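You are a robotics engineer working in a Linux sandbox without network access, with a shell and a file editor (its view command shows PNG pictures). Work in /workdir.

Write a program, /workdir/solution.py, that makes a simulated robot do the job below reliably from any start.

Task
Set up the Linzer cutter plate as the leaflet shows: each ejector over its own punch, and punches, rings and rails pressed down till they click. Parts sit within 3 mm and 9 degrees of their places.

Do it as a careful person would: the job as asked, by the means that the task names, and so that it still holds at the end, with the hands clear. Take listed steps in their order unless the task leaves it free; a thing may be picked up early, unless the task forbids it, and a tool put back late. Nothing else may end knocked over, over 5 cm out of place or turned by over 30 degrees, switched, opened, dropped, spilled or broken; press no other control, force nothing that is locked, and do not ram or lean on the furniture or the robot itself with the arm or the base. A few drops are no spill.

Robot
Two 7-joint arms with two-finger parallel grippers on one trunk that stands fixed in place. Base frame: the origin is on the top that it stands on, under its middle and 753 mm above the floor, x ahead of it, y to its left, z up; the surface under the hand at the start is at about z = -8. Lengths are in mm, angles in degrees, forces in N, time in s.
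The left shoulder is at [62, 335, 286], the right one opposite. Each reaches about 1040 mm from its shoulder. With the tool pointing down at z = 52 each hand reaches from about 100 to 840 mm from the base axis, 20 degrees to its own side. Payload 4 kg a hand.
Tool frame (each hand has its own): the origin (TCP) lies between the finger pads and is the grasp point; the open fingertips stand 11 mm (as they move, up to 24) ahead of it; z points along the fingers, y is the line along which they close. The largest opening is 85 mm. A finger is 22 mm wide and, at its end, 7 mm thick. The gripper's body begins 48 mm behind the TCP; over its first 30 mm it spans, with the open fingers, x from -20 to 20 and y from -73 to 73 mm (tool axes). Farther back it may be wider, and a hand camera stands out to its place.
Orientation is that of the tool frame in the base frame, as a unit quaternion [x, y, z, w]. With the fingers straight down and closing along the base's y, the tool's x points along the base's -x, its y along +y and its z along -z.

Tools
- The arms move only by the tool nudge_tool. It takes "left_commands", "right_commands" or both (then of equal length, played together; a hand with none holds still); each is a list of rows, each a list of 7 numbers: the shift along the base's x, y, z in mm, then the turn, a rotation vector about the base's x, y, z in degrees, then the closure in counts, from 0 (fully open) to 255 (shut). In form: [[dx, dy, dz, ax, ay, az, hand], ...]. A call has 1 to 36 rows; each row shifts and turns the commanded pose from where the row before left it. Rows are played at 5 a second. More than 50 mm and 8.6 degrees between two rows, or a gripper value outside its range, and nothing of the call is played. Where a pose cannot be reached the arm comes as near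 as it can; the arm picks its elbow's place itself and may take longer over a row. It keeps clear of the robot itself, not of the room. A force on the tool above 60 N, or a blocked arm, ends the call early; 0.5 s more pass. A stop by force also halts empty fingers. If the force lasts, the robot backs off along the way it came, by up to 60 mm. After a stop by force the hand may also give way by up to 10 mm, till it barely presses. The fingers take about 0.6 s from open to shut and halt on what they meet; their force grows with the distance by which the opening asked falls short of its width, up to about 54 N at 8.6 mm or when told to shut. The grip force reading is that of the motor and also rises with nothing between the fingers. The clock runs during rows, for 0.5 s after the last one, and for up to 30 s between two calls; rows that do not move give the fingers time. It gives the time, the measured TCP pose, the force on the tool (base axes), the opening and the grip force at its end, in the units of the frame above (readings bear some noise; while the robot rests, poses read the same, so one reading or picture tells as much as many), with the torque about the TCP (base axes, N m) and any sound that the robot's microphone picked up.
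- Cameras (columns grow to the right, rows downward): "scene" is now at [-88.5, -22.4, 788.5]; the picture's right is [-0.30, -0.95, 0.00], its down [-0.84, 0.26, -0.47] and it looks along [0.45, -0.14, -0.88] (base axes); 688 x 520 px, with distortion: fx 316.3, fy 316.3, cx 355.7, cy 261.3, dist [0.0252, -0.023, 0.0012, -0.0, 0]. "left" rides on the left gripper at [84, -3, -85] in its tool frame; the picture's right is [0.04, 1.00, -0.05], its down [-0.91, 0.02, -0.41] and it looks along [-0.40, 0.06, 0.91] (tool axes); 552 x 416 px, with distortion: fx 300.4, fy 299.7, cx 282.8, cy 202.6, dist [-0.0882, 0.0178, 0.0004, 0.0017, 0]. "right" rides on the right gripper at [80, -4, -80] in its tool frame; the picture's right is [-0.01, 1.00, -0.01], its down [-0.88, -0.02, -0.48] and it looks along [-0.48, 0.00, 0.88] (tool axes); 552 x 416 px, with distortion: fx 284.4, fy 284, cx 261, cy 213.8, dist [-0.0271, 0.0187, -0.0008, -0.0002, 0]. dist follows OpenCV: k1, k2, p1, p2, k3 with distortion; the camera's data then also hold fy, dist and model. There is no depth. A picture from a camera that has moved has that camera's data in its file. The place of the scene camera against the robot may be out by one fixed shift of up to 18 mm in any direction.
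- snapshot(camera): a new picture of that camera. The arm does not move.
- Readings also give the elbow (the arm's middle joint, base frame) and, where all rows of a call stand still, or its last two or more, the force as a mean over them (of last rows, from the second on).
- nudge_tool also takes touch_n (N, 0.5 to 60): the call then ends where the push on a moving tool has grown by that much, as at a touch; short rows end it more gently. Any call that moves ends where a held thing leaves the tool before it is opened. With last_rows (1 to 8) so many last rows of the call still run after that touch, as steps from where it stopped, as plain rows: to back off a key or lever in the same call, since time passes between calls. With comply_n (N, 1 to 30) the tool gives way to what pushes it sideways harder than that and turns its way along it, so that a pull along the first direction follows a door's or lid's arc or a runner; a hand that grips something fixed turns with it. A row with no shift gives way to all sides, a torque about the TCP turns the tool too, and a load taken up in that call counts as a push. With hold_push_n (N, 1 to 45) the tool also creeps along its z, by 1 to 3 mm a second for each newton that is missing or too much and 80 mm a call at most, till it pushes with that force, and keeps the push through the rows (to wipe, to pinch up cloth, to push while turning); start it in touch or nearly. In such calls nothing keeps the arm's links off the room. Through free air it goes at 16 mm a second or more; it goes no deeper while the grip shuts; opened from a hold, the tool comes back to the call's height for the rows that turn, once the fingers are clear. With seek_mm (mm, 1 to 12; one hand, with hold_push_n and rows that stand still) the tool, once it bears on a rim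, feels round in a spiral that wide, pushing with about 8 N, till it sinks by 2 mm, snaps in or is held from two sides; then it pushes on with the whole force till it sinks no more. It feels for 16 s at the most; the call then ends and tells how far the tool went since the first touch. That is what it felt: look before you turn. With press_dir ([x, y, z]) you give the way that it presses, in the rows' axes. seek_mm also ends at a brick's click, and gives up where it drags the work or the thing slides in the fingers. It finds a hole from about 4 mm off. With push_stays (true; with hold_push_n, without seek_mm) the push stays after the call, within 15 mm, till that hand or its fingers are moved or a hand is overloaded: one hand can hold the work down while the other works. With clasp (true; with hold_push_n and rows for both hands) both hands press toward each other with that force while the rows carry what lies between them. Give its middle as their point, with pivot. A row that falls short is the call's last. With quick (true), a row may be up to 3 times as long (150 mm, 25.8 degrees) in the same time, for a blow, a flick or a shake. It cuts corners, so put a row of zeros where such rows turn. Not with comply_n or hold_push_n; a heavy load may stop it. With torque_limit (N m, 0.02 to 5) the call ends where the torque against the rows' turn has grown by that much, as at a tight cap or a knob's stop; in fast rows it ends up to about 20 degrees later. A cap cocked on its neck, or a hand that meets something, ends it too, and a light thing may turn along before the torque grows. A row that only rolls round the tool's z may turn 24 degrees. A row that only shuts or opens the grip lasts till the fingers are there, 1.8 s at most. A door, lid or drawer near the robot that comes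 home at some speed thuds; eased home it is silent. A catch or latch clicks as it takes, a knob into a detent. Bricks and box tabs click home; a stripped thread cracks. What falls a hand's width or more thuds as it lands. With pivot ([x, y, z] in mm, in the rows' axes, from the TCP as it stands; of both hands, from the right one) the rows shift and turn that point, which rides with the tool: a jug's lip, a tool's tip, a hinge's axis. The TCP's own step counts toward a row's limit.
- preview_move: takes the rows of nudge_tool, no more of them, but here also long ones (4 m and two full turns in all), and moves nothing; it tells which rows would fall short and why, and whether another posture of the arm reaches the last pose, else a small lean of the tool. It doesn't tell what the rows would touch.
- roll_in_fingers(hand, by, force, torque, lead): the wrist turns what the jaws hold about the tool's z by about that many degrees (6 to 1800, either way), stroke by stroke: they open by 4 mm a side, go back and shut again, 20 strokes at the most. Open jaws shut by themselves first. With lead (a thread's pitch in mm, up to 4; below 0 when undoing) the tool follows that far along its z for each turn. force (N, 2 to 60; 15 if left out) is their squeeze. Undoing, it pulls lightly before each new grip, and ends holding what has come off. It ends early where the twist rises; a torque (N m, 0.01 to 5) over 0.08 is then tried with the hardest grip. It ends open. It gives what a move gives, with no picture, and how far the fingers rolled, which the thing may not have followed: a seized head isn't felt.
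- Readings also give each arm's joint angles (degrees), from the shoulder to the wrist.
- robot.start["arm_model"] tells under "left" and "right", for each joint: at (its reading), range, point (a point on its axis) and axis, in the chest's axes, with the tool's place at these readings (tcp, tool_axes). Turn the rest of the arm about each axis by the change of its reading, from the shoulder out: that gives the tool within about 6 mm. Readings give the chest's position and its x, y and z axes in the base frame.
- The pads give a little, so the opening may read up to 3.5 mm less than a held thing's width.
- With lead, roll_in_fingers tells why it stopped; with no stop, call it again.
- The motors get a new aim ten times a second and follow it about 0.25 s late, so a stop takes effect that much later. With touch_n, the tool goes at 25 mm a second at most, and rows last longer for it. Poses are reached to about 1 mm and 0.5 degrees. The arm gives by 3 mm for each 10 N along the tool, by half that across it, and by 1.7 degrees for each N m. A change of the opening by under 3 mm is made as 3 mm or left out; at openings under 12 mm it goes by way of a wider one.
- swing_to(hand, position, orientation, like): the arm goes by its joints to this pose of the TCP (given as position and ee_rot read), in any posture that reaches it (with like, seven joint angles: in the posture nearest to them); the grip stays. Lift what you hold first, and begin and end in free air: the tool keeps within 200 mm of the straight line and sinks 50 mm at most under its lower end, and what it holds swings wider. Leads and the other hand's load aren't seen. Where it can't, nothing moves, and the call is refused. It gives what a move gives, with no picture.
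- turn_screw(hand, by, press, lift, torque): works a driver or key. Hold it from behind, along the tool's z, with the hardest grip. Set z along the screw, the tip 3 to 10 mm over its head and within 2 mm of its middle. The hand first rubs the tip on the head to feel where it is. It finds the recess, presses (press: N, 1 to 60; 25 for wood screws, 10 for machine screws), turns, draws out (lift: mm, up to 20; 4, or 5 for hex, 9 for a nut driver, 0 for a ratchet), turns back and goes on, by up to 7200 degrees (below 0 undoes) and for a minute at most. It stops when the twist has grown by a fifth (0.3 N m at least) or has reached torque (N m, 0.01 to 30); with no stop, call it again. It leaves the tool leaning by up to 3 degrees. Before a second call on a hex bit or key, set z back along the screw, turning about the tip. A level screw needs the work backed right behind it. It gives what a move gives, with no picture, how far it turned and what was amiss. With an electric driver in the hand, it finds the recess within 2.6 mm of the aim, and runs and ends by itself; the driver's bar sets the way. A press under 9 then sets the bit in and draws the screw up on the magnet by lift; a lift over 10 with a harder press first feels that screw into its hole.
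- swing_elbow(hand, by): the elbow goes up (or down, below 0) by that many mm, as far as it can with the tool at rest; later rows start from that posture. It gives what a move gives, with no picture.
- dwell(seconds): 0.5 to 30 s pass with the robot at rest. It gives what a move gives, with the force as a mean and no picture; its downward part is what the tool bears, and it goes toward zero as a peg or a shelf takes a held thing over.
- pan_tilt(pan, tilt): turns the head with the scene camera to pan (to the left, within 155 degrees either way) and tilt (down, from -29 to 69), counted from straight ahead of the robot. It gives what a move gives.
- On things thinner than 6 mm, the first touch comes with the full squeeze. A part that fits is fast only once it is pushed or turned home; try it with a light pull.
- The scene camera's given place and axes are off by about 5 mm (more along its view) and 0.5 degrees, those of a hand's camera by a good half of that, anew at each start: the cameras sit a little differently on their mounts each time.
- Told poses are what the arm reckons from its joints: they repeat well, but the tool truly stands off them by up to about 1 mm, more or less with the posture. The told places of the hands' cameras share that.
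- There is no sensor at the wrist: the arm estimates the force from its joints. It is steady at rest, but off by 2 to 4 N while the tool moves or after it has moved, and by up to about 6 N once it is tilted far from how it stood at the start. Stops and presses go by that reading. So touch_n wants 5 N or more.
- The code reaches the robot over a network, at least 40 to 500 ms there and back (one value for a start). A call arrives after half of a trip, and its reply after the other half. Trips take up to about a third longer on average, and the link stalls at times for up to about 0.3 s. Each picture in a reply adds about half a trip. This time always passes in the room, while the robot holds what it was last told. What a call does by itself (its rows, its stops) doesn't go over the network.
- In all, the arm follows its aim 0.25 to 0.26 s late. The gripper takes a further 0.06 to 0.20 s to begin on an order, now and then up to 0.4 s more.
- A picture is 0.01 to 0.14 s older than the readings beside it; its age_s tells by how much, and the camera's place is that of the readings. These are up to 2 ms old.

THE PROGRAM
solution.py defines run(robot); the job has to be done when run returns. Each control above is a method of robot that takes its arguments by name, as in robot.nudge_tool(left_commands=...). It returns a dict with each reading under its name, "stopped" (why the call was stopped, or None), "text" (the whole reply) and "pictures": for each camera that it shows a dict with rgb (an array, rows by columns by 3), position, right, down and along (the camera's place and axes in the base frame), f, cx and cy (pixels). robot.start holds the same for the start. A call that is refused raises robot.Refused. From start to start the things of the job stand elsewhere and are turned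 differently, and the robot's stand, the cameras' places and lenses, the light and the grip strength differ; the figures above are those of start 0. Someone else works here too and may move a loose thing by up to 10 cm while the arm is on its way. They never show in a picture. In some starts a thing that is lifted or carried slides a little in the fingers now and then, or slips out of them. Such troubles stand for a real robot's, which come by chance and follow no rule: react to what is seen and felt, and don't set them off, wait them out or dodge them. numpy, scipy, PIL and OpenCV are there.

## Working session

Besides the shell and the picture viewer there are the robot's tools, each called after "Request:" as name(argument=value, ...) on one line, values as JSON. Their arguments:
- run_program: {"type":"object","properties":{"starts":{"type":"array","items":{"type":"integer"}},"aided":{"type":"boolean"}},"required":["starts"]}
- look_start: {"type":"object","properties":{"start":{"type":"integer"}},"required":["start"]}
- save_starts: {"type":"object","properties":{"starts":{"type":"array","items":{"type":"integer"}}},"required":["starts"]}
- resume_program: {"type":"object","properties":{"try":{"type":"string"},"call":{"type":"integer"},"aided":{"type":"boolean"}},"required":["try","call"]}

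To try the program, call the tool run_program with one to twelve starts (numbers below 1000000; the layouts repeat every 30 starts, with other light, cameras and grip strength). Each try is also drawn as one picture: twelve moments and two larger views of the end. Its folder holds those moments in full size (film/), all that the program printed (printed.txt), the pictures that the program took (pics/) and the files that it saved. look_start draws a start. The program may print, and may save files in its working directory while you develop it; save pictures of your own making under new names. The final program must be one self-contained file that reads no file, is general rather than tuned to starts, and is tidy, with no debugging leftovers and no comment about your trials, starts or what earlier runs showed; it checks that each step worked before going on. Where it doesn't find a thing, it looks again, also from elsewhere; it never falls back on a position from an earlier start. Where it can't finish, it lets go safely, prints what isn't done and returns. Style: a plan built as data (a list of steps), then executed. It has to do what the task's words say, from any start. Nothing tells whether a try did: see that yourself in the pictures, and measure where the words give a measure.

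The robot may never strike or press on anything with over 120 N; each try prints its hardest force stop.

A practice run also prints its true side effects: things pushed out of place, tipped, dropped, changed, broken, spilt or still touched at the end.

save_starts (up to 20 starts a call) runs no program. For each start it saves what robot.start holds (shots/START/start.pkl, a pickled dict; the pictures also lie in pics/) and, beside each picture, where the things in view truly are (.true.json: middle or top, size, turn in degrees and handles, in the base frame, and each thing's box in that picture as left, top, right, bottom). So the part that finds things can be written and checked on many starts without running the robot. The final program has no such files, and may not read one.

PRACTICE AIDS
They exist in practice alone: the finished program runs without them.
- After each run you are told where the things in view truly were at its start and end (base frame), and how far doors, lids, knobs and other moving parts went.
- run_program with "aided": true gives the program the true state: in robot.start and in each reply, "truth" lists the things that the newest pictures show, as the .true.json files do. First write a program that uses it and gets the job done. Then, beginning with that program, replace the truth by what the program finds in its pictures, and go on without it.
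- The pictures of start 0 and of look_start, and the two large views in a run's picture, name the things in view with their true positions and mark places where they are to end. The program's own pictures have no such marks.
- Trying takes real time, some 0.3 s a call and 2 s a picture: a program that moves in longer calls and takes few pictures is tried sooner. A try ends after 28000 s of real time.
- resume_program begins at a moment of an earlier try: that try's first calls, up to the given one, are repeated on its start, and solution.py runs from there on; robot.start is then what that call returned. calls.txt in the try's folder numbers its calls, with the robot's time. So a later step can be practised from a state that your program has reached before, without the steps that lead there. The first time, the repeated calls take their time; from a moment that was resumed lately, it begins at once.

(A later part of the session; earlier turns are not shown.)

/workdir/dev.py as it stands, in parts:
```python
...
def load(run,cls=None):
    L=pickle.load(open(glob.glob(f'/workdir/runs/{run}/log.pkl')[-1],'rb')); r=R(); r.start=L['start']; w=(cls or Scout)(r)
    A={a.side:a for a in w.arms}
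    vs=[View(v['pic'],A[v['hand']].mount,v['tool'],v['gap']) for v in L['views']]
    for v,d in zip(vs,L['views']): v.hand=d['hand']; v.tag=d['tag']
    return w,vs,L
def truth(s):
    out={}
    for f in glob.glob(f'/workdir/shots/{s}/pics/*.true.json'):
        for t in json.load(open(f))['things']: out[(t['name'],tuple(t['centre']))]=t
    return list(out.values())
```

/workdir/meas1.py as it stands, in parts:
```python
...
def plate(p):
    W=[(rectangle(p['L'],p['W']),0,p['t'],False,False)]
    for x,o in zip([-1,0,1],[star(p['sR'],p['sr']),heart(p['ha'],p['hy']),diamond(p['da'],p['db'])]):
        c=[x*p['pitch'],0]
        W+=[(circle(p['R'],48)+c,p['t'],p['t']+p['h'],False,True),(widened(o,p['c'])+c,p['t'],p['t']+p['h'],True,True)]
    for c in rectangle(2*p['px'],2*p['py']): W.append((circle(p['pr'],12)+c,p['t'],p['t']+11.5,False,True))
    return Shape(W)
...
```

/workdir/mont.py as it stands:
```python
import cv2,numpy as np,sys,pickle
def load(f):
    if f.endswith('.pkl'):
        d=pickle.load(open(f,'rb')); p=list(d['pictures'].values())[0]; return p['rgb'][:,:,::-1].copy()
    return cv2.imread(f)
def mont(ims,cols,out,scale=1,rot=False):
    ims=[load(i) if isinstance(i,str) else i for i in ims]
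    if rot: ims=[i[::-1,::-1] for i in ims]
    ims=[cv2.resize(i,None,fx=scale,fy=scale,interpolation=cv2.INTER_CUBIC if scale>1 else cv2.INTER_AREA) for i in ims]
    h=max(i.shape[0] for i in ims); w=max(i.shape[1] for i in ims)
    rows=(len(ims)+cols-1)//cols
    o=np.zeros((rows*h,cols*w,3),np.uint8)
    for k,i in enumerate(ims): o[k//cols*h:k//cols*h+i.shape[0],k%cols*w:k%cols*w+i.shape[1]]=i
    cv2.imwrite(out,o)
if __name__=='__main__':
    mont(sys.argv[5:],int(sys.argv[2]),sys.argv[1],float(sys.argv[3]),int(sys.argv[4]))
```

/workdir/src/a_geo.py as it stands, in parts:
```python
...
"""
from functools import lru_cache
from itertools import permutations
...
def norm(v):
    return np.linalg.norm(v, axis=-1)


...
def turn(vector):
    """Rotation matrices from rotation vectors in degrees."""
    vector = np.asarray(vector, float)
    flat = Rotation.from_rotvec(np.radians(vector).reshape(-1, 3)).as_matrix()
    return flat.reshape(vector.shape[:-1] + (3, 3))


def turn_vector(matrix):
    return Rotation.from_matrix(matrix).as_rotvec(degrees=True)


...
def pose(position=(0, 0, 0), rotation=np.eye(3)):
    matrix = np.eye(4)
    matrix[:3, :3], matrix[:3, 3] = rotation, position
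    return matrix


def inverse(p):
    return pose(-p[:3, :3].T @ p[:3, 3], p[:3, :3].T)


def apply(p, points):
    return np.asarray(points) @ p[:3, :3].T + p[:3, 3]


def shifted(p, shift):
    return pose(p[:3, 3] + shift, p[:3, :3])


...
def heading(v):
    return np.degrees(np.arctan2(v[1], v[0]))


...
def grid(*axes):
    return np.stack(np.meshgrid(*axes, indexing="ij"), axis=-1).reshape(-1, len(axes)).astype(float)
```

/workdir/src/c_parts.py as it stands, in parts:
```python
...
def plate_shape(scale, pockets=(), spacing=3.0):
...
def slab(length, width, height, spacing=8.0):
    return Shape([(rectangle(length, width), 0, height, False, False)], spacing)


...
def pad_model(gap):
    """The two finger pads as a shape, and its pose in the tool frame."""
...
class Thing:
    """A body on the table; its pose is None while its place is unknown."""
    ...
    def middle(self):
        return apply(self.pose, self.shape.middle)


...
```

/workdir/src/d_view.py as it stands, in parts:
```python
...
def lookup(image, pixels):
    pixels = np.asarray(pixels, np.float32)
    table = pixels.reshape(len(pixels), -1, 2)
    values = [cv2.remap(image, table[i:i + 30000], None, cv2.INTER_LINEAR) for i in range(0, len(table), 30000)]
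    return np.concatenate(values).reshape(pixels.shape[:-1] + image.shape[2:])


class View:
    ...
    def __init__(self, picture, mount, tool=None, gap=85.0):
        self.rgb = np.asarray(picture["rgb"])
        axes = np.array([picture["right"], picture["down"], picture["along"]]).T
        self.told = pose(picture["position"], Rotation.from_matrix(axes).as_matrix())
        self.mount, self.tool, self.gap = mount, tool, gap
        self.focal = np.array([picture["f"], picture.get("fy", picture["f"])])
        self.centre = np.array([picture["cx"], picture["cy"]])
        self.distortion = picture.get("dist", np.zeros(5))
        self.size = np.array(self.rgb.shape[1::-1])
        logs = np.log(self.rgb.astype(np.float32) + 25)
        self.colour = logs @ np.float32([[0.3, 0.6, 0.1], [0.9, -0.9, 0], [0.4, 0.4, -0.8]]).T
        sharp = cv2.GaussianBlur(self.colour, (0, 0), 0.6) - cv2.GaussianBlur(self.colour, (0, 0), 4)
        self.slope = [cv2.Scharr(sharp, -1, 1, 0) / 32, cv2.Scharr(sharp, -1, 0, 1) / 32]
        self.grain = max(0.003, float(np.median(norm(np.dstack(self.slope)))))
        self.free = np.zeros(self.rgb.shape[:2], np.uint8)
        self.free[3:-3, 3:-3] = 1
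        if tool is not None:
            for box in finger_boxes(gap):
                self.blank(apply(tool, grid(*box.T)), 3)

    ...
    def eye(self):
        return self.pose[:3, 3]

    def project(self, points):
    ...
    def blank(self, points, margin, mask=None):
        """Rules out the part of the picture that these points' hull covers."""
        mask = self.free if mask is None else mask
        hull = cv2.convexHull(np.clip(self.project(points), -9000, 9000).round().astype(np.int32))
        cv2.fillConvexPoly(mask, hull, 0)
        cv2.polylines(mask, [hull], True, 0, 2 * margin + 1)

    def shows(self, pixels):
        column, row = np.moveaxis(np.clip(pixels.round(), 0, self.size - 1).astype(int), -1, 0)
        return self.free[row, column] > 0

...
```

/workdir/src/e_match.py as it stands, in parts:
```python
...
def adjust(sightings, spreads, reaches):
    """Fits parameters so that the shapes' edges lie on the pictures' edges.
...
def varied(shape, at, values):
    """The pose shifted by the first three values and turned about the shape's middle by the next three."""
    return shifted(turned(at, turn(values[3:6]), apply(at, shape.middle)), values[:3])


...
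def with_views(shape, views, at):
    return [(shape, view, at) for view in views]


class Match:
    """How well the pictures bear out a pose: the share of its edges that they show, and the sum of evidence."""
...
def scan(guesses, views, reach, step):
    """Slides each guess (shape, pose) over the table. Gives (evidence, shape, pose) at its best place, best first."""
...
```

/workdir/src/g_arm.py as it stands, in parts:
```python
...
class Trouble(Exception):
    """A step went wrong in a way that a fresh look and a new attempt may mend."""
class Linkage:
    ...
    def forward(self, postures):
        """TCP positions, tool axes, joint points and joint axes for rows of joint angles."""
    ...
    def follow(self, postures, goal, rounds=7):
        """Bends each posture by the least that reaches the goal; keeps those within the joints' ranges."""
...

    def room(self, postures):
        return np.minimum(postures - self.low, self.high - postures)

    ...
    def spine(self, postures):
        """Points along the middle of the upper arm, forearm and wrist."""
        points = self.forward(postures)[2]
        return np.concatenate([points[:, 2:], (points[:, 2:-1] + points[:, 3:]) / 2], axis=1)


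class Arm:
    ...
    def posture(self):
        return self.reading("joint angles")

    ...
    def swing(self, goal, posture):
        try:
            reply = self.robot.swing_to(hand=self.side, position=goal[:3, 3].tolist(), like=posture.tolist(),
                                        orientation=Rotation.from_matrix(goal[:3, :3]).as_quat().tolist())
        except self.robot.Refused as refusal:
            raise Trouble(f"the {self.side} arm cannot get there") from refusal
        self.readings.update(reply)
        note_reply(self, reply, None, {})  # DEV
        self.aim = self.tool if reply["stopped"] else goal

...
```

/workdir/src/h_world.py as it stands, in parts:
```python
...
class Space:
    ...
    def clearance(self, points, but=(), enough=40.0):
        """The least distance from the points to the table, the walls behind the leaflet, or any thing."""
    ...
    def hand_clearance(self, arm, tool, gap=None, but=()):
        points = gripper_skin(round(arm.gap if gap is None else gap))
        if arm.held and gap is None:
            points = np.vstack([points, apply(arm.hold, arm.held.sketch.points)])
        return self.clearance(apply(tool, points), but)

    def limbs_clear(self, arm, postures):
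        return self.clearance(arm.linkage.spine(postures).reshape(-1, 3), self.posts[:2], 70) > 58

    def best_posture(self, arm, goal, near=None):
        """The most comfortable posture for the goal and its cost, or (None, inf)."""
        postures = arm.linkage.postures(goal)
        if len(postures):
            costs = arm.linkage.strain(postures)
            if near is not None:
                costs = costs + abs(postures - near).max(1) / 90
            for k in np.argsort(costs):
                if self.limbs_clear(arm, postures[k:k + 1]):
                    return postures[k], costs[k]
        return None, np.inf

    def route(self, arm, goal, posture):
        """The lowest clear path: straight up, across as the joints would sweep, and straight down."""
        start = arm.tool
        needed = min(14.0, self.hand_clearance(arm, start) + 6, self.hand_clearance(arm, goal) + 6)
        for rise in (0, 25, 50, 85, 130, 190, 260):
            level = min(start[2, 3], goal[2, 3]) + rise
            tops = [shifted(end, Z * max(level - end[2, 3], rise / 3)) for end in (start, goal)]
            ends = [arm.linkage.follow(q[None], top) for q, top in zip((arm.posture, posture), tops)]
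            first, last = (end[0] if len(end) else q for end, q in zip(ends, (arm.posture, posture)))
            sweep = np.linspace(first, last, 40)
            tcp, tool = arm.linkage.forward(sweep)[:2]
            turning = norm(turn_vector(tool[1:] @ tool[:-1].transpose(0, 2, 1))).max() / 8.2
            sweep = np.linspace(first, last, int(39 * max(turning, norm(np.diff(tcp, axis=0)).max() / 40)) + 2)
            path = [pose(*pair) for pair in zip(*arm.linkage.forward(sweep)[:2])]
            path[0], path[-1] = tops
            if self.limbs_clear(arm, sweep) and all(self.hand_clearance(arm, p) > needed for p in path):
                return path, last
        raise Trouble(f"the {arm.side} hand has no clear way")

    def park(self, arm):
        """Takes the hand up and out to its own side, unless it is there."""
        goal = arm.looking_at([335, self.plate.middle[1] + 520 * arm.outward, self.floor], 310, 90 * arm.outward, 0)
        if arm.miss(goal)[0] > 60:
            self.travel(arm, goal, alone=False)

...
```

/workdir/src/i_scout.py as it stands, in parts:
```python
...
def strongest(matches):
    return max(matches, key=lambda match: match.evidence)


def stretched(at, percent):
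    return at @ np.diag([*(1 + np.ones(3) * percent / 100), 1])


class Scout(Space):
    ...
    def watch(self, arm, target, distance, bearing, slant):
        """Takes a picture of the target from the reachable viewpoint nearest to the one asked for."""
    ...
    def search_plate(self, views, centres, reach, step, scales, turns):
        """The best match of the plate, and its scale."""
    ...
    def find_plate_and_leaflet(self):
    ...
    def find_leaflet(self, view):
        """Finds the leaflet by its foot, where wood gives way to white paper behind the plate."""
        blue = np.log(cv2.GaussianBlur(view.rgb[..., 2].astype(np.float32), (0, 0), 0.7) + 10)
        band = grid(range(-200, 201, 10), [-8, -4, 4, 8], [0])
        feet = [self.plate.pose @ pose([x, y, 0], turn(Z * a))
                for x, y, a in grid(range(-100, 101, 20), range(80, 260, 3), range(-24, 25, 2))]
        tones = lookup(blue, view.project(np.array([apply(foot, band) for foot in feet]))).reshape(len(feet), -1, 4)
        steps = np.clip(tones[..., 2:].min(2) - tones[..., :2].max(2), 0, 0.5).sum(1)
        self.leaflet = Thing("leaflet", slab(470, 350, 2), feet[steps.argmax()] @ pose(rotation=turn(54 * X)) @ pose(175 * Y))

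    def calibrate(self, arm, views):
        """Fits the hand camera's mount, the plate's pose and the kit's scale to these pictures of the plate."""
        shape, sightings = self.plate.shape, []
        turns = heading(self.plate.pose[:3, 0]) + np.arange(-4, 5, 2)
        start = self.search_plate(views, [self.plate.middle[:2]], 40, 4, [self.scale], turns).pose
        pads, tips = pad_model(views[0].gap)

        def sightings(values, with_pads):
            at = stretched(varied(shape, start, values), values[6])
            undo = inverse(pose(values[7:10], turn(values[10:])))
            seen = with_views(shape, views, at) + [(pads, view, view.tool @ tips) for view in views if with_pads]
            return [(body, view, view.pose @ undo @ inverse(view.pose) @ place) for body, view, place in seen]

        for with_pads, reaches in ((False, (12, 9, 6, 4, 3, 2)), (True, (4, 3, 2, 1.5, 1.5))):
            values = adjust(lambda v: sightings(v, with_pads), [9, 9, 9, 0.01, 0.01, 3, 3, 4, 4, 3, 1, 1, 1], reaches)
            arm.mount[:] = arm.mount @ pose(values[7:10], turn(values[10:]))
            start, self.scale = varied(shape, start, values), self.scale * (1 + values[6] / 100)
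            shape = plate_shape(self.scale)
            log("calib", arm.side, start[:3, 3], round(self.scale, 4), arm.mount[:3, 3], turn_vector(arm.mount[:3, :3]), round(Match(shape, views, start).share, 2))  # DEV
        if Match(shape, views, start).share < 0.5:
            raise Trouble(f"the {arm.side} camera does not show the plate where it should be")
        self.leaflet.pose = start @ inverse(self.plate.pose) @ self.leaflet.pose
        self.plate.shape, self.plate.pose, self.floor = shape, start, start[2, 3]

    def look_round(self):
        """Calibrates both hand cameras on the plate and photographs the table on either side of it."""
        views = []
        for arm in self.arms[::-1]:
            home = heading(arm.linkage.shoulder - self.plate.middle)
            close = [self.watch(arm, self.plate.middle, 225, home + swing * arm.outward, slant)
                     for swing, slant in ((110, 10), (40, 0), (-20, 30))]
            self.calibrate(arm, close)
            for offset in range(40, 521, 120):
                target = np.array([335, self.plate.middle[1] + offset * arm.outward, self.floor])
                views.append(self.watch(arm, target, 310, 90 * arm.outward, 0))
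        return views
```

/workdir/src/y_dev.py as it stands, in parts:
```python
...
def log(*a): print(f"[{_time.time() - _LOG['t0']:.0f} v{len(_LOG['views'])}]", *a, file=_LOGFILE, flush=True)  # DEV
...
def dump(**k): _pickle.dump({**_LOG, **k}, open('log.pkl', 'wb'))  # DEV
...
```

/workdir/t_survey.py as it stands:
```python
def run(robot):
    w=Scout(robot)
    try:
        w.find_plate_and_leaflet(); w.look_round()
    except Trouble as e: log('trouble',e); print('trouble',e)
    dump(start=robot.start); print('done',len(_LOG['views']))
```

```bash
cd /workdir && python3 - <<'EOF'
import re
def sub(f,a,b):
    s=open(f).read(); assert a in s,(f,a); open(f,'w').write(s.replace(a,b))
def between(f,a,b,new):
    s=open(f).read(); i=s.index(a); j=s.index(b,i) if b else len(s); open(f,'w').write(s[:i]+new+s[j:])
open('ed.py','w').write('''def sub(f,a,b):
    f='/workdir/src/'+f; s=open(f).read(); assert s.count(a)==1,(f,s.count(a),a); open(f,'w').write(s.replace(a,b))
def between(f,a,b,new):
    f='/workdir/src/'+f; s=open(f).read(); i=s.index(a); j=s.index(b,i) if b else len(s); open(f,'w').write(s[:i]+new+s[j:])
''')
from ed import *
sub('h_world.py','''    def limbs_clear(self, arm, postures):
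        return self.clearance(arm.linkage.spine(postures).reshape(-1, 3), self.posts[:2], 70) > 58
''','''    def limb_clearance(self, arm, postures):
        return self.clearance(arm.linkage.spine(np.atleast_2d(postures)).reshape(-1, 3), self.posts[:2], 70) - 48
''')
sub('h_world.py','self.limbs_clear(arm, postures[k:k + 1])','self.limb_clearance(arm, postures[k]) > 10')
between('h_world.py','    def route(','    def park(','''    def route(self, arm, goal, posture):
        """The lowest clear path: straight up, across as the joints would sweep, and straight down."""
        start = arm.tool
        hand_margin = min(14.0, self.hand_clearance(arm, start) + 6, self.hand_clearance(arm, goal) + 6)
        limb_margin = min(8.0, self.limb_clearance(arm, arm.posture) - 3)
        for rise in (0, 25, 50, 85, 130, 190, 260):
            level = min(start[2, 3], goal[2, 3]) + rise
            (up, first), (over, last) = (arm.linkage.raised(q, end, max(level - end[2, 3], rise / 3))
                                         for q, end in ((arm.posture, start), (posture, goal)))
            sweep, path = arm.linkage.sweep(first, last, rise / 20)
            path[0], path[-1] = up, over
            if self.limb_clearance(arm, sweep) > limb_margin and all(
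                    self.hand_clearance(arm, p) > hand_margin for p in path):
                return path, last
        raise Trouble(f"the {arm.side} hand has no clear way")

''')
sub('g_arm.py','''    def room(self, postures):''','''    def raised(self, posture, tool, rise):
        """The tool pose and posture after as much of the rise as is in reach."""
        for share in (1, 0.6, 0.3):
            top = shifted(tool, Z * rise * share)
            for bent in self.follow(posture[None], top):
                if self.room(bent)[3] > 12:
                    return top, bent
        return tool, posture

    def sweep(self, first, last, arch):
        """Postures and tool poses, a row apart, from one posture to another; the shoulder lifts on the way."""
        def postures(count):
            bow = np.outer(np.sin(np.linspace(0, np.pi, count)), np.eye(7)[1])
            return np.linspace(first, last, count) - arch * bow

        tcp, tool = self.forward(postures(40))[:2]
        turning = norm(turn_vector(tool[1:] @ tool[:-1].transpose(0, 2, 1))).max() / 8.2
        sweep = postures(int(39 * max(turning, norm(np.diff(tcp, axis=0)).max() / 40)) + 2)
        return sweep, [pose(*pair) for pair in zip(*self.forward(sweep)[:2])]

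    def room(self, postures):''')
sub('g_arm.py','''            raise Trouble(f"the {self.side} arm cannot get there")''','''            log("refused", refusal)  # DEV
            raise Trouble(f"the {self.side} arm cannot get there")''')
sub('d_view.py','''    def shows(self, pixels):''','''    def unmasked(self):
        view = copy(self)
        view.free = np.pad(np.ones(self.size[::-1] - 6, np.uint8), 3)
        return view

    def shows(self, pixels):''')
sub('d_view.py','''        self.free = np.zeros(self.rgb.shape[:2], np.uint8)
        self.free[3:-3, 3:-3] = 1
''','''        self.free = self.unmasked().free
''')
sub('a_geo.py','from functools','from copy import copy\nfrom functools')
between('i_scout.py','    def calibrate(',None,'''    def calibrate(self, arm, views):
        """Fits the hand camera's mount, the plate's pose and the kit's scale to pictures of plate and fingers."""
        shape, turns = self.plate.shape, heading(self.plate.pose[:3, 0]) + np.arange(-4, 5, 2)
        start = self.search_plate(views, [self.plate.middle[:2]], 40, 4, [self.scale], turns).pose
        pads, tips = pad_model(views[0].gap)
        fingers = [(pads, view.unmasked(), view.tool @ tips) for view in views[::2]]

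        def sightings(values, more):
            undo = inverse(pose(values[7:10], turn(values[10:])))
            seen = with_views(shape, views, stretched(varied(shape, start, values), values[6])) + more
            return [(body, view, view.pose @ undo @ inverse(view.pose) @ at) for body, view, at in seen]

        for more, reaches in (([], (12, 9, 6, 4, 3, 2)), (fingers, (4, 3, 2, 1.5, 1.5))):
            values = adjust(lambda v: sightings(v, more), [9, 9, 9, 0.01, 0.01, 3, 3, 4, 4, 4, 1, 1, 1], reaches)
            arm.mount[:] = arm.mount @ pose(values[7:10], turn(values[10:]))
            start, self.scale = varied(shape, start, values), self.scale * (1 + values[6] / 100)
            shape = plate_shape(self.scale)
            log("calib", arm.side, start[:3, 3], round(self.scale, 4), arm.mount[:3, 3], turn_vector(arm.mount[:3, :3]), round(Match(shape, views, start).share, 2))  # DEV
        if Match(shape, views, start).share < 0.5:
            raise Trouble(f"the {arm.side} camera does not show the plate where it should be")
        self.leaflet.pose = start @ inverse(self.plate.pose) @ self.leaflet.pose
        self.plate.shape, self.plate.pose, self.floor = shape, start, start[2, 3]

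    def look_round(self):
        """Photographs the table on either side of the plate, and calibrates both hand cameras on the way."""
        views, scales = [], []
        for arm in self.arms[::-1]:
            home = heading(arm.linkage.shoulder - self.plate.middle)
            own = [self.watch(arm, self.plate.middle, distance, home + swing * arm.outward, slant)
                   for distance, swing, slant in ((200, 130, 25), (260, 50, 15))]
            for offset in range(40, 521, 120):
                target = np.array([335, self.plate.middle[1] + offset * arm.outward, self.floor])
                own.append(self.watch(arm, target, 310, 90 * arm.outward, 0))
            self.calibrate(arm, own)
            views, scales = views + own, scales + [self.scale]
        self.scale = np.mean(scales)
        return views


''')
EOF
python3 build.py t_survey.py
```

```text
934 lines
```

Request:
run_program(starts=[8,29,11,13,18,20], aided=true)

```text
start 8: the program ran to its end; ended at 36 s after 23 calls; force stops 0; side effects: none; picture: runs/007_start8/film.png
truly, at the start (base frame, mm): star ejector middle [250.0, 150.0, 7.0], turned 59.0 degrees; heart ejector middle [270.0, 1.0, 20.0], turned -75.0 degrees; diamond ejector middle [328.0, -35.0, 20.0], turned 44.0 degrees; star punch middle [184.0, 46.0, 14.0], turned 73.0 degrees; fluted ring middle [252.0, -525.0, 27.0], turned -132.0 degrees; heart punch middle [235.0, -253.0, 11.0], turned -88.0 degrees; fluted ring middle [203.0, -503.0, 27.0], turned -74.0 degrees; diamond punch middle [405.0, -98.0, 23.0], turned -71.0 degrees; fluted ring middle [166.0, -631.0, 14.0], turned -137.0 degrees; roller rail middle [350.0, -581.0, 27.0], turned 102.0 degrees; roller rail middle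 [454.0, -647.0, 21.0], turned 65.0 degrees; cutter plate leaflet middle [590.0, -307.0, 122.0], turned -88.0 degrees; ring board middle [321.0, -575.0, 6.0], turned -86.0 degrees; punch board middle [340.0, -10.0, 6.0], turned -91.0 degrees; green towel middle [265.0, -868.0, 26.0], its own corners [[302.0, -827.0, 3.0], [160.0, -908.0, 27.0], [286.0, -810.0, 1.0], [412.0, -848.0, 5.0]], 16% lying open; cutter plate middle [333.0, -285.0, 13.0], turned -91.0 degrees
truly, at the end (base frame, mm): star ejector middle [250.0, 150.0, 7.0], turned 59.0 degrees; heart ejector middle [270.0, 1.0, 20.0], turned -75.0 degrees; diamond ejector middle [328.0, -35.0, 20.0], turned 44.0 degrees; star punch middle [184.0, 46.0, 14.0], turned 73.0 degrees; fluted ring middle [252.0, -525.0, 27.0], turned -132.0 degrees; heart punch middle [235.0, -253.0, 11.0], turned -88.0 degrees; fluted ring middle [203.0, -503.0, 27.0], turned -74.0 degrees; diamond punch middle [405.0, -98.0, 23.0], turned -71.0 degrees; roller rail middle [350.0, -581.0, 27.0], turned 102.0 degrees; roller rail middle [454.0, -647.0, 21.0], turned 65.0 degrees; green towel middle [265.0, -868.0, 26.0], its own corners [[302.0, -827.0, 3.0], [160.0, -908.0, 27.0], [286.0, -810.0, 1.0], [412.0, -848.0, 5.0]], 16% lying open; ring board middle [321.0, -575.0, 6.0], turned -86.0 degrees; punch board middle [340.0, -10.0, 6.0], turned -91.0 degrees
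trouble the left hand has no clear way
done 7

start 29: the program ran to its end; ended at 90 s after 47 calls; force stops 0; side effects: none; picture: runs/007_start29/film.png
truly, at the start (base frame, mm): star ejector middle [325.0, 35.0, 11.0], turned -120.0 degrees; heart ejector middle [390.0, 113.0, 11.0], turned 151.0 degrees; diamond ejector middle [229.0, 117.0, 11.0], turned -67.0 degrees; star punch middle [196.0, -240.0, 6.0], turned -127.0 degrees; fluted ring middle [261.0, -491.0, 18.0], turned 9.0 degrees; heart punch middle [390.0, -153.0, 6.0], turned -153.0 degrees; diamond punch middle [270.0, 142.0, 14.0], turned 114.0 degrees; fluted ring middle [261.0, -646.0, 18.0], turned 54.0 degrees; roller rail middle [365.0, -579.0, 18.0], turned -104.0 degrees; roller rail middle [480.0, -623.0, 10.0], turned -30.0 degrees; punch board middle [325.0, 19.0, -3.0], turned -97.0 degrees; ring board middle [326.0, -581.0, -3.0], turned -94.0 degrees; cutter plate leaflet middle [593.0, -278.0, 119.0], turned -91.0 degrees; cutter plate middle [344.0, -300.0, 5.0], turned -93.0 degrees; green towel middle [256.0, -880.0, 17.0], its own corners [[294.0, -841.0, -5.0], [149.0, -917.0, 18.0], [279.0, -823.0, -7.0], [403.0, -865.0, -4.0]], 16% lying open
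truly, at the end (base frame, mm): star ejector middle [325.0, 35.0, 11.0], turned -120.0 degrees; heart ejector middle [390.0, 113.0, 11.0], turned 151.0 degrees; diamond ejector middle [229.0, 117.0, 11.0], turned -67.0 degrees; star punch middle [196.0, -240.0, 6.0], turned -127.0 degrees; fluted ring middle [261.0, -491.0, 18.0], turned 9.0 degrees; heart punch middle [390.0, -153.0, 6.0], turned -153.0 degrees; fluted ring middle [164.0, -518.0, 6.0], turned -138.0 degrees; diamond punch middle [270.0, 142.0, 14.0], turned 114.0 degrees; fluted ring middle [261.0, -646.0, 18.0], turned 54.0 degrees; roller rail middle [365.0, -579.0, 18.0], turned -104.0 degrees; roller rail middle [480.0, -623.0, 10.0], turned -30.0 degrees; green towel middle [256.0, -880.0, 17.0], its own corners [[294.0, -841.0, -5.0], [149.0, -917.0, 18.0], [279.0, -823.0, -7.0], [403.0, -865.0, -4.0]], 16% lying open; punch board middle [325.0, 19.0, -3.0], turned -97.0 degrees; ring board middle [326.0, -581.0, -3.0], turned -94.0 degrees
done 14

start 11: the program ran to its end; ended at 71 s after 44 calls; force stops 0; side effects: none; picture: runs/007_start11/film.png
truly, at the start (base frame, mm): star ejector middle [242.0, 254.0, 13.0], turned -47.0 degrees; heart ejector middle [202.0, 373.0, 13.0], turned 5.0 degrees; diamond ejector middle [274.0, 359.0, 13.0], turned 42.0 degrees; star punch middle [161.0, 241.0, 8.0], turned -82.0 degrees; fluted ring middle [245.0, -185.0, 19.0], turned 129.0 degrees; fluted ring middle [197.0, -337.0, 8.0], turned -91.0 degrees; diamond punch middle [187.0, 172.0, 4.0], turned 94.0 degrees; fluted ring middle [322.0, -371.0, 16.0], turned -146.0 degrees; roller rail middle [328.0, -215.0, 14.0], turned 78.0 degrees; roller rail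 middle [438.0, -78.0, 13.0], turned -92.0 degrees; cutter plate leaflet middle [567.0, 72.0, 133.0], turned -86.0 degrees; ring board middle [343.0, -229.0, 0.0], turned -81.0 degrees; cutter plate middle [324.0, 54.0, 7.0], turned -86.0 degrees; punch board middle [304.0, 329.0, 0.0], turned -86.0 degrees; green towel middle [312.0, -532.0, 20.0], its own corners [[344.0, -489.0, -2.0], [211.0, -582.0, 21.0], [327.0, -473.0, -4.0], [456.0, -498.0, -1.0]], 16% lying open
truly, at the end (base frame, mm): star ejector middle [242.0, 254.0, 13.0], turned -47.0 degrees; heart ejector middle [202.0, 373.0, 13.0], turned 5.0 degrees; diamond ejector middle [274.0, 359.0, 13.0], turned 42.0 degrees; star punch middle [161.0, 241.0, 8.0], turned -82.0 degrees; fluted ring middle [245.0, -185.0, 19.0], turned 129.0 degrees; heart punch middle [194.0, 477.0, 8.0], turned 6.0 degrees; fluted ring middle [197.0, -337.0, 8.0], turned -91.0 degrees; diamond punch middle [187.0, 172.0, 4.0], turned 94.0 degrees; fluted ring middle [322.0, -371.0, 16.0], turned -146.0 degrees; roller rail middle [328.0, -215.0, 14.0], turned 78.0 degrees; roller rail middle [438.0, -78.0, 13.0], turned -92.0 degrees; green towel middle [312.0, -532.0, 20.0], its own corners [[344.0, -489.0, -2.0], [211.0, -582.0, 21.0], [327.0, -473.0, -4.0], [456.0, -498.0, -1.0]], 16% lying open; ring board middle [343.0, -229.0, 0.0], turned -81.0 degrees; punch board middle [304.0, 329.0, 0.0], turned -86.0 degrees
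done 14

start 13: the program ran to its end; ended at 64 s after 45 calls; force stops 0; side effects: none; picture: runs/007_start13/film.png
truly, at the start (base frame, mm): star ejector middle [236.0, 119.0, 4.0], turned -83.0 degrees; heart ejector middle [411.0, 490.0, 16.0], turned 178.0 degrees; diamond ejector middle [344.0, 335.0, 16.0], turned -34.0 degrees; star punch middle [357.0, 247.0, 23.0], turned 74.0 degrees; fluted ring middle [253.0, -195.0, 23.0], turned -153.0 degrees; heart punch middle [433.0, 339.0, 20.0], turned -29.0 degrees; fluted ring middle [459.0, -25.0, 11.0], turned -97.0 degrees; diamond punch middle [201.0, 444.0, 19.0], turned -159.0 degrees; fluted ring middle [220.0, -306.0, 23.0], turned 7.0 degrees; roller rail middle [326.0, -246.0, 23.0], turned 86.0 degrees; roller rail middle [427.0, -250.0, 23.0], turned 87.0 degrees; cutter plate leaflet middle [605.0, 97.0, 122.0], turned -90.0 degrees; ring board middle [338.0, -247.0, 2.0], turned -87.0 degrees; cutter plate middle [348.0, 85.0, 11.0], turned -89.0 degrees; green towel middle [303.0, -500.0, 23.0], its own corners [[338.0, -458.0, 0.0], [199.0, -544.0, 24.0], [322.0, -441.0, -2.0], [449.0, -474.0, 1.0]], 16% lying open; punch board middle [331.0, 368.0, 2.0], turned -85.0 degrees
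truly, at the end (base frame, mm): star ejector middle [236.0, 119.0, 4.0], turned -83.0 degrees; heart ejector middle [411.0, 490.0, 16.0], turned 178.0 degrees; diamond ejector middle [344.0, 335.0, 16.0], turned -34.0 degrees; star punch middle [357.0, 247.0, 23.0], turned 74.0 degrees; fluted ring middle [253.0, -195.0, 23.0], turned -153.0 degrees; heart punch middle [433.0, 339.0, 20.0], turned -29.0 degrees; fluted ring middle [459.0, -25.0, 11.0], turned -97.0 degrees; diamond punch middle [201.0, 444.0, 19.0], turned -159.0 degrees; fluted ring middle [220.0, -306.0, 23.0], turned 7.0 degrees; roller rail middle [326.0, -246.0, 23.0], turned 86.0 degrees; roller rail middle [427.0, -250.0, 23.0], turned 87.0 degrees; ring board middle [338.0, -247.0, 2.0], turned -87.0 degrees; green towel middle [303.0, -500.0, 23.0], its own corners [[338.0, -458.0, 0.0], [199.0, -544.0, 24.0], [322.0, -441.0, -2.0], [449.0, -474.0, 1.0]], 16% lying open; punch board middle [331.0, 368.0, 2.0], turned -85.0 degrees
done 14

start 18: the program ran to its end; ended at 64 s after 44 calls; force stops 0; side effects: none; picture: runs/007_start18/film.png
truly, at the start (base frame, mm): star ejector middle [426.0, 188.0, 10.0], turned 80.0 degrees; heart ejector middle [327.0, 46.0, 13.0], turned 98.0 degrees; diamond ejector middle [301.0, -44.0, 13.0], turned -40.0 degrees; star punch middle [218.0, 76.0, 20.0], turned 10.0 degrees; fluted ring middle [307.0, -467.0, 20.0], turned 174.0 degrees; heart punch middle [133.0, -50.0, 5.0], turned -148.0 degrees; fluted ring middle [315.0, -703.0, 8.0], turned 168.0 degrees; diamond punch middle [352.0, 144.0, 16.0], turned 84.0 degrees; fluted ring middle [253.0, -454.0, 20.0], turned -77.0 degrees; roller rail middle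 [407.0, -519.0, 20.0], turned -118.0 degrees; roller rail middle [508.0, -590.0, 15.0], turned -109.0 degrees; ring board middle [381.0, -520.0, 0.0], turned -85.0 degrees; punch board middle [312.0, 36.0, 0.0], turned -83.0 degrees; cutter plate leaflet middle [598.0, -195.0, 132.0], turned -85.0 degrees; cutter plate middle [358.0, -246.0, 8.0], turned -85.0 degrees; green towel middle [353.0, -833.0, 20.0], its own corners [[385.0, -789.0, -3.0], [252.0, -884.0, 21.0], [367.0, -773.0, -5.0], [497.0, -797.0, -1.0]], 16% lying open
truly, at the end (base frame, mm): star ejector middle [426.0, 188.0, 10.0], turned 80.0 degrees; heart ejector middle [327.0, 46.0, 13.0], turned 98.0 degrees; diamond ejector middle [301.0, -44.0, 13.0], turned -40.0 degrees; star punch middle [218.0, 76.0, 20.0], turned 10.0 degrees; fluted ring middle [307.0, -467.0, 20.0], turned 174.0 degrees; heart punch middle [133.0, -50.0, 5.0], turned -148.0 degrees; fluted ring middle [315.0, -703.0, 8.0], turned 168.0 degrees; diamond punch middle [352.0, 144.0, 16.0], turned 84.0 degrees; fluted ring middle [253.0, -454.0, 20.0], turned -77.0 degrees; roller rail middle [407.0, -519.0, 20.0], turned -118.0 degrees; roller rail middle [508.0, -590.0, 15.0], turned -109.0 degrees; green towel middle [353.0, -833.0, 20.0], its own corners [[385.0, -789.0, -3.0], [252.0, -884.0, 21.0], [367.0, -773.0, -5.0], [497.0, -797.0, -1.0]], 16% lying open; punch board middle [312.0, 36.0, 0.0], turned -83.0 degrees; ring board middle [381.0, -520.0, 0.0], turned -85.0 degrees
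done 14

start 20: the program ran to its end; ended at 79 s after 45 calls; force stops 0; side effects: none; picture: runs/007_start20/film.png
truly, at the start (base frame, mm): star ejector middle [413.0, 351.0, 11.0], turned 87.0 degrees; heart ejector middle [478.0, 292.0, 11.0], turned 53.0 degrees; diamond ejector middle [324.0, 253.0, 11.0], turned 136.0 degrees; star punch middle [382.0, 505.0, 6.0], turned -130.0 degrees; fluted ring middle [300.0, -148.0, 19.0], turned 57.0 degrees; heart punch middle [249.0, 121.0, 3.0], turned 25.0 degrees; fluted ring middle [294.0, -300.0, 19.0], turned -163.0 degrees; diamond punch middle [312.0, 323.0, 15.0], turned -102.0 degrees; fluted ring middle [207.0, -310.0, 13.0], turned 59.0 degrees; roller rail middle [384.0, -231.0, 19.0], turned -97.0 degrees; roller rail middle [433.0, -272.0, 13.0], turned -89.0 degrees; cutter plate leaflet middle [621.0, 51.0, 126.0], turned -94.0 degrees; cutter plate middle [379.0, 66.0, 5.0], turned -94.0 degrees; ring board middle [353.0, -230.0, -3.0], turned -85.0 degrees; green towel middle [288.0, -513.0, 17.0], its own corners [[326.0, -474.0, -6.0], [181.0, -549.0, 18.0], [311.0, -456.0, -8.0], [436.0, -499.0, -4.0]], 16% lying open; punch board middle [396.0, 341.0, -3.0], turned -94.0 degrees
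truly, at the end (base frame, mm): star ejector middle [413.0, 351.0, 11.0], turned 87.0 degrees; heart ejector middle [478.0, 292.0, 11.0], turned 53.0 degrees; diamond ejector middle [324.0, 253.0, 11.0], turned 136.0 degrees; star punch middle [382.0, 505.0, 6.0], turned -130.0 degrees; fluted ring middle [300.0, -148.0, 19.0], turned 57.0 degrees; heart punch middle [249.0, 121.0, 3.0], turned 25.0 degrees; fluted ring middle [294.0, -300.0, 19.0], turned -163.0 degrees; diamond punch middle [312.0, 323.0, 15.0], turned -102.0 degrees; fluted ring middle [207.0, -310.0, 13.0], turned 59.0 degrees; roller rail middle [384.0, -231.0, 19.0], turned -97.0 degrees; roller rail middle [433.0, -272.0, 13.0], turned -89.0 degrees; green towel middle [288.0, -513.0, 17.0], its own corners [[326.0, -474.0, -6.0], [181.0, -549.0, 18.0], [311.0, -456.0, -8.0], [436.0, -499.0, -4.0]], 16% lying open; ring board middle [353.0, -230.0, -3.0], turned -85.0 degrees; punch board middle [396.0, 341.0, -3.0], turned -94.0 degrees
done 14
```

```bash
cd /workdir && for s in 29 11 13 18 20; do grep calib runs/007_start$s/log.txt | sed -n '2p;4p'; grep -A17 -e "--- $s " lst.txt | grep 'plate \[' | head -1; done; grep "travel left" runs/007_start8/log.txt; cat > /tmp/m.py <<'EOF'
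exec(open('dev.py').read())
w,vs,L=load('007_start8'); w.find_plate_and_leaflet(); w.calibrate(w.arms[1],vs); a=w.arms[0]
print(a.posture,a.tool[:3,3])
def travel(arm,goal,alone=True):
    q,_=w.best_posture(arm,goal,arm.posture); print(goal[:3,3],q,w.limb_clearance(arm,q),w.hand_clearance(arm,goal))
    for ar in (0,10):
        sw,path=arm.linkage.sweep(arm.posture,q,ar); print(np.array([w.limb_clearance(arm,x) for x in sw]).round(),np.array([w.hand_clearance(arm,p) for p in path]).round())
    arm.readings.update({'left_position':goal[:3,3],'left_ee_rot':Rotation.from_matrix(goal[:3,:3]).as_quat(),'left_joint angles':q})
w.travel=travel; w.park(a); a.look=lambda:0
w.watch(a,w.plate.middle,200,heading(a.linkage.shoulder-w.plate.middle)+130,25)
EOF
python3 /tmp/m.py
```

```text
[44 v7] calib right [ 344.06 -300.89   -9.72] 1.0151 [ 0.56 -0.2  -2.12] [ 0.02  0.04 -0.11] 0.85
[91 v14] calib left [ 344.35 -301.03   -9.97] 1.0174 [ 0.57 -2.41 -5.38] [-0.08 -0.16  0.23] 0.84
   cutter plate [344, -300, 5] [244, 142, 28] -93.0 0 [-9, 19] slr
[40 v7] calib right [324.48  53.53  -6.51] 0.941 [ 0.62 -1.09  4.64] [ 0.02  0.21 -0.07] 0.88
[71 v14] calib left [324.13  53.54  -4.44] 0.9417 [ 1.08 -0.62 -0.32] [ 0.    0.11 -0.12] 0.87
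   cutter plate [324, 54, 7] [226, 132, 26] -86.0 0 [-6, 20] slr
[37 v7] calib right [347.87  84.91  -4.72] 1.0061 [ 2.23  0.67 -1.23] [0.12 0.09 0.35] 0.89
[64 v14] calib left [348.42  85.93  -3.25] 0.9988 [-1.88  1.31  3.1 ] [0.1 0.  0.1] 0.89
   cutter plate [348, 85, 11] [242, 141, 28] -89.0 0 [-3, 25] slr
[37 v7] calib right [ 357.67 -246.69   -7.26] 1.0028 [-0.26  0.67  3.65] [-0.15  0.07  0.23] 0.83
[64 v14] calib left [ 357.92 -246.58   -6.91] 1.0018 [-5.05 -0.21 -2.07] [-0.06 -0.27 -0.05] 0.84
   cutter plate [358, -246, 8] [241, 141, 28] -85.0 0 [-6, 22] slr
[44 v7] calib right [379.9   65.59  -9.65] 1.0511 [-0.66 -0.43  1.44] [ 0.07 -0.06 -0.05] 0.85
[76 v14] calib left [379.84  66.98  -9.98] 1.0534 [-1.87 -1.46 -0.37] [-0.27  0.18 -0.14] 0.89
   cutter plate [379, 66, 5] [253, 148, 30] -94.0 0 [-9, 20] slr
[9 v0] travel left [346.03 183.73 212.16] 35 [  73.   16.   48.  113.   -2.   61. -115.] [ 19.  13.  34.   0. -18.   4.  22.]
[2 v0] calib right [ 333.21 -285.32   -1.41] 0.9777 [-1.97 -1.7   4.46] [-0.27  0.15 -0.17] 0.86
[2 v0] calib right [ 333.23 -285.32   -0.98] 0.9772 [-1.8  -1.17  4.2 ] [-0.19  0.11 -0.18] 0.86
[ 40.4  48.    2.9  32.4  -2.2  99.6 141.2] [539.1 -68.5 309.9]
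[346.03 176.24 216.19] [  73.88   15.76   47.13  112.16   -2.35   61.91 -116.15] 22 40.0
[22 22 22 22 22 22 22 22 22 22 22 22 22 22 22 22 22 22 22 22 22 22 22 22 22 22 22 22 22 22 22 22 22 22 22] [40. 40. 40. 40. 40. 40. 40. 40. 40. 40. 40. 40. 40. 40. 40. 40. 40. 40. 40. 40. 40. 40. 40. 40. 40. 40. 40. 40. 40. 40. 40. 40. 40. 40. 40.]
[22 22 22 22 22 22 22 22 22 22 22 22 22 22 22 22 22 22 22 22 22 22 22 22 22 22 22 22 22 22 22 22 22 22 22] [40. 40. 40. 40. 40. 40. 40. 40. 40. 40. 40. 40. 40. 40. 40. 40. 40. 40. 40. 40. 40. 40. 40. 40. 40. 40. 40. 40. 40. 40. 40. 40. 40. 40. 40.]
[ 333.07 -274.11  127.72] [71.57 64.74  0.   32.19 12.97 89.38 63.63] 22 40.0
[22 22 22 22 22 22 22 22 22 22 22 22 22 22 22 22 22 22 22 22 22 22 22 22 22 22 22 22 22 22 22] [40. 40. 40. 40. 40. 40. 40. 40. 40. 40. 40. 40. 40. 40. 40. 40. 40. 40. 40. 40. 40. 40. 40. 40. 40. 40. 40. 40. 40. 40. 40.]
[22 22 22 22 22 22 22 22 22 22 22 22 22 22 22 22 22 22 22 22 22 22 22 22 22 22 22 22 22 22 22] [40. 40. 40. 40. 40. 40. 40. 40. 40. 40. 40. 40. 40. 40. 40. 40. 40. 40. 40. 40. 40. 40. 40. 40. 40. 40. 40. 40. 40. 40. 40.]
```

```bash
cd /workdir && python3 - <<'EOF'
from ed import *
sub('h_world.py','''    def limb_clearance(self, arm, postures):
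        return self.clearance(arm.linkage.spine(np.atleast_2d(postures)).reshape(-1, 3), self.posts[:2], 70) - 48
''','''    def limb_clearance(self, arm, postures, but):
        return self.clearance(arm.linkage.spine(np.atleast_2d(postures)).reshape(-1, 3), but, 70) - 48
''')
sub('h_world.py','self.limb_clearance(arm, postures[k]) > 10','self.limb_clearance(arm, postures[k], self.posts[:2]) > 10')
sub('h_world.py','self.limb_clearance(arm, arm.posture)','self.limb_clearance(arm, arm.posture, self.posts)')
sub('h_world.py','self.limb_clearance(arm, sweep)','self.limb_clearance(arm, sweep, self.posts)')
sub('i_scout.py','slab(470, 350, 2)','slab(470, 350, 6)')
EOF
cat > t3.py <<'EOF'
exec(open('dev.py').read())
def prep(run):
    global log
    keep=log; log=lambda *a:None
    w,vs,L=load(run); w.find_plate_and_leaflet(); sc=[]
    vs=vs[:16 if run.startswith('006') else 14]
    for a in w.arms[::-1]: w.calibrate(a,[v for v in vs if v.hand==a.side]); sc.append(w.scale)
    w.scale=np.mean(sc); log=keep
    return w,vs
RUNS={2:'006_start2',5:'006_start5',1:'005_start1',**{s:f'007_start{s}' for s in (29,11,13,18,20)}}
EOF
cat > /tmp/m.py <<'EOF'
exec(open('t3.py').read())
def find_board(w,views,side):
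    centre=w.plate.pose@pose([side*300,-30,0])
    guesses=[(sh,centre@pose(rotation=turn(Z*a))) for sh in [slab(s,s,s*0.047,14) for s in range(225,300,8)] for a in np.arange(-45,45,2.5)]
    ms=[]
    for _,sh,at in scan(guesses,views,130,5)[:6]:
        v=adjust(lambda v: with_views(sh,views,stretched(varied(sh,at,v),v[6])),[8,8,.3,.01,.01,3,3],[6,4,3,2,1.5])
        s=sh.outline[0,0]*2*(1+v[6]/100); ms.append(Match(slab(s,s,s*.047),views,varied(sh,at,v)))
    return strongest(ms)
for s,run in RUNS.items():
    w,vs=prep(run); T={t['name']:t for t in truth(s)}
    for side,n in ((-1,'punch board'),(1,'ring board')):
        t=time.time(); m=find_board(w,[v for v in vs if (v.hand=='left')==(side<0)],side); b=T[n]
        print(s,(m.middle-b['centre']).round(1),round((heading(m.pose[:3,0])-b['yaw']+45)%90-45,1),round(m.shape.outline[0,0]*2,1),b['size'],round(m.share,2),round(time.time()-t,1))
EOF
python3 /tmp/m.py
```

```text
2 [-1.3  0.9 -1.5] 0.1 279.4 [280.0, 280.0, 13.0] 0.75 1.2
2 [ 0.2  0.5 -1.2] -0.4 280.0 [280.0, 280.0, 13.0] 0.65 1.1
5 [-0.1  0.5 -0.5] 0.3 255.4 [256.0, 256.0, 11.0] 0.75 1.2
5 [ 0.4  0.1 -0.8] 0.0 256.1 [256.0, 256.0, 11.0] 0.75 1.2
1 [ 0.   0.3 -1.5] -0.5 271.5 [272.0, 272.0, 13.0] 0.76 1.0
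1 [ 0.8 -0.4 -1.7] -0.5 271.5 [272.0, 272.0, 13.0] 0.81 1.0
29 [ 1.6 -0.8 -0.7] -0.4 257.8 [258.0, 258.0, 12.0] 0.8 1.1
29 [-0.3  0.4 -0.4] -0.4 257.2 [258.0, 258.0, 12.0] 0.83 1.2
11 [ 0.5 -1.3  1.1] 0.0 252.4 [253.0, 253.0, 12.0] 0.83 1.1
11 [ 0.4 -0.5  0. ] 0.3 251.7 [253.0, 253.0, 12.0] 0.67 1.1
13 [-0.6  1.  -0.3] 0.4 251.4 [253.0, 253.0, 12.0] 0.76 1.1
13 [-0.8 -0.4 -0.3] 0.5 251.9 [253.0, 253.0, 12.0] 0.81 1.1
18 [ 0.4  0.3 -1.6] 0.0 273.9 [275.0, 275.0, 12.0] 0.72 1.2
18 [ 0.1 -0.2 -1.7] -0.1 273.7 [275.0, 275.0, 12.0] 0.73 1.1
20 [ 0.3  0.7 -0.5] 0.6 262.8 [263.0, 263.0, 13.0] 0.85 1.2
20 [ 1.4 -0.4 -0.8] 0.0 263.0 [263.0, 263.0, 13.0] 0.77 1.0
```

```bash
cd /workdir && python3 - <<'EOF'
from ed import *
sub('i_scout.py','''        self.plate.shape, self.plate.pose, self.floor = shape, start, start[2, 3]
''','''        self.plate.shape, self.plate.pose, self.floor = shape, start, start[2, 3] + 0.7
''')
sub('i_scout.py','''        self.scale = np.mean(scales)
        return views
''','''        self.scale = np.mean(scales)
        return views

    def find_board(self, views, side):
        def board(width, spacing=8.0):
            return slab(width, width, 0.047 * width, spacing)

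        centre, matches = self.plate.pose @ pose([300 * side, -30, 0.7]), []
        shapes = [board(width, 14) for width in range(225, 300, 8)]
        guesses = [(shape, centre @ pose(rotation=turn(Z * a))) for shape in shapes for a in np.arange(-45, 45, 2.5)]
        for _, shape, at in scan(guesses, views, 130, 5)[:6]:
            values = adjust(lambda v: with_views(shape, views, stretched(varied(shape, at, v), v[6])),
                            [8, 8, 0.5, 0.01, 0.01, 3, 3], [6, 4, 3, 2, 1.5])
            width = np.ptp(shape.outline) * (1 + values[6] / 100)
            matches.append(Match(board(width), views, varied(shape, at, values)))
        best = strongest(matches)
        return [Thing("board", best.shape, best.pose)] if best.share > 0.45 else []
''')
EOF
cat >> t3.py <<'EOF'
def prep2(s):
    f=f'/tmp/prep{s}.pkl'
    if os.path.exists(f):
        w,vs,L=load(RUNS[s]); vs=vs[:16 if RUNS[s].startswith('006') else 14]
        w.plate,w.leaflet,w.boards,w.scale,w.floor,ms=pickle.load(open(f,'rb'))
        for a,m in zip(w.arms,ms): a.mount[:]=m
        return w,vs
    w,vs=prep(RUNS[s]); w.boards=w.find_board(vs,-1)+w.find_board(vs,1)
    pickle.dump((w.plate,w.leaflet,w.boards,w.scale,w.floor,[a.mount for a in w.arms]),open(f,'wb'))
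    return w,vs
EOF
cat > /tmp/m.py <<'EOF'
exec(open('t3.py').read())
ims=[]
for s in (2,11,18,20,29):
    w,vs=prep2(s); P=w.plate.middle
    xs=np.arange(600,60,-2.); ys=P[1]+np.arange(580,-580,-2.)
    pts=grid(xs,ys,[w.floor+20]); acc=[];cols=[]
    for v in vs:
        for t in (w.plate,w.leaflet): v.blank(apply(t.pose,t.shape.corners),4)
        gx,gy=v.slope; mag=(gx*gx+gy*gy).sum(2); k=v.free/(mag+(6*v.grain)**2)
        sg=9*300/v.eye[2]
        a,b,c=(cv2.GaussianBlur((p*q).sum(2)*k,(0,0),sg) for p,q in ((gx,gx),(gx,gy),(gy,gy)))
        lam=(a+c)/2-np.sqrt(((a-c)/2)**2+b*b)
        px=v.project(pts); ok=v.shows(px)&(norm(pts-v.eye)<420)
        acc.append(np.where(ok,lookup(lam,px),np.nan)); cols.append(np.where(ok[:,None],lookup(v.rgb,px),np.nan))
    import warnings; warnings.simplefilter('ignore')
    m=np.nan_to_num(np.nanmedian(acc,0)).reshape(len(xs),-1); c=np.nan_to_num(np.nanmedian(cols,0)).reshape(len(xs),-1,3)
    h=cv2.applyColorMap(np.clip(m/0.2*255,0,255).astype(np.uint8),cv2.COLORMAP_TURBO)
    ims+=[c[...,::-1].astype(np.uint8),h]
mont(ims,2,'v/a.png',1)
EOF
python3 /tmp/m.py
```

```text
(no output)
```

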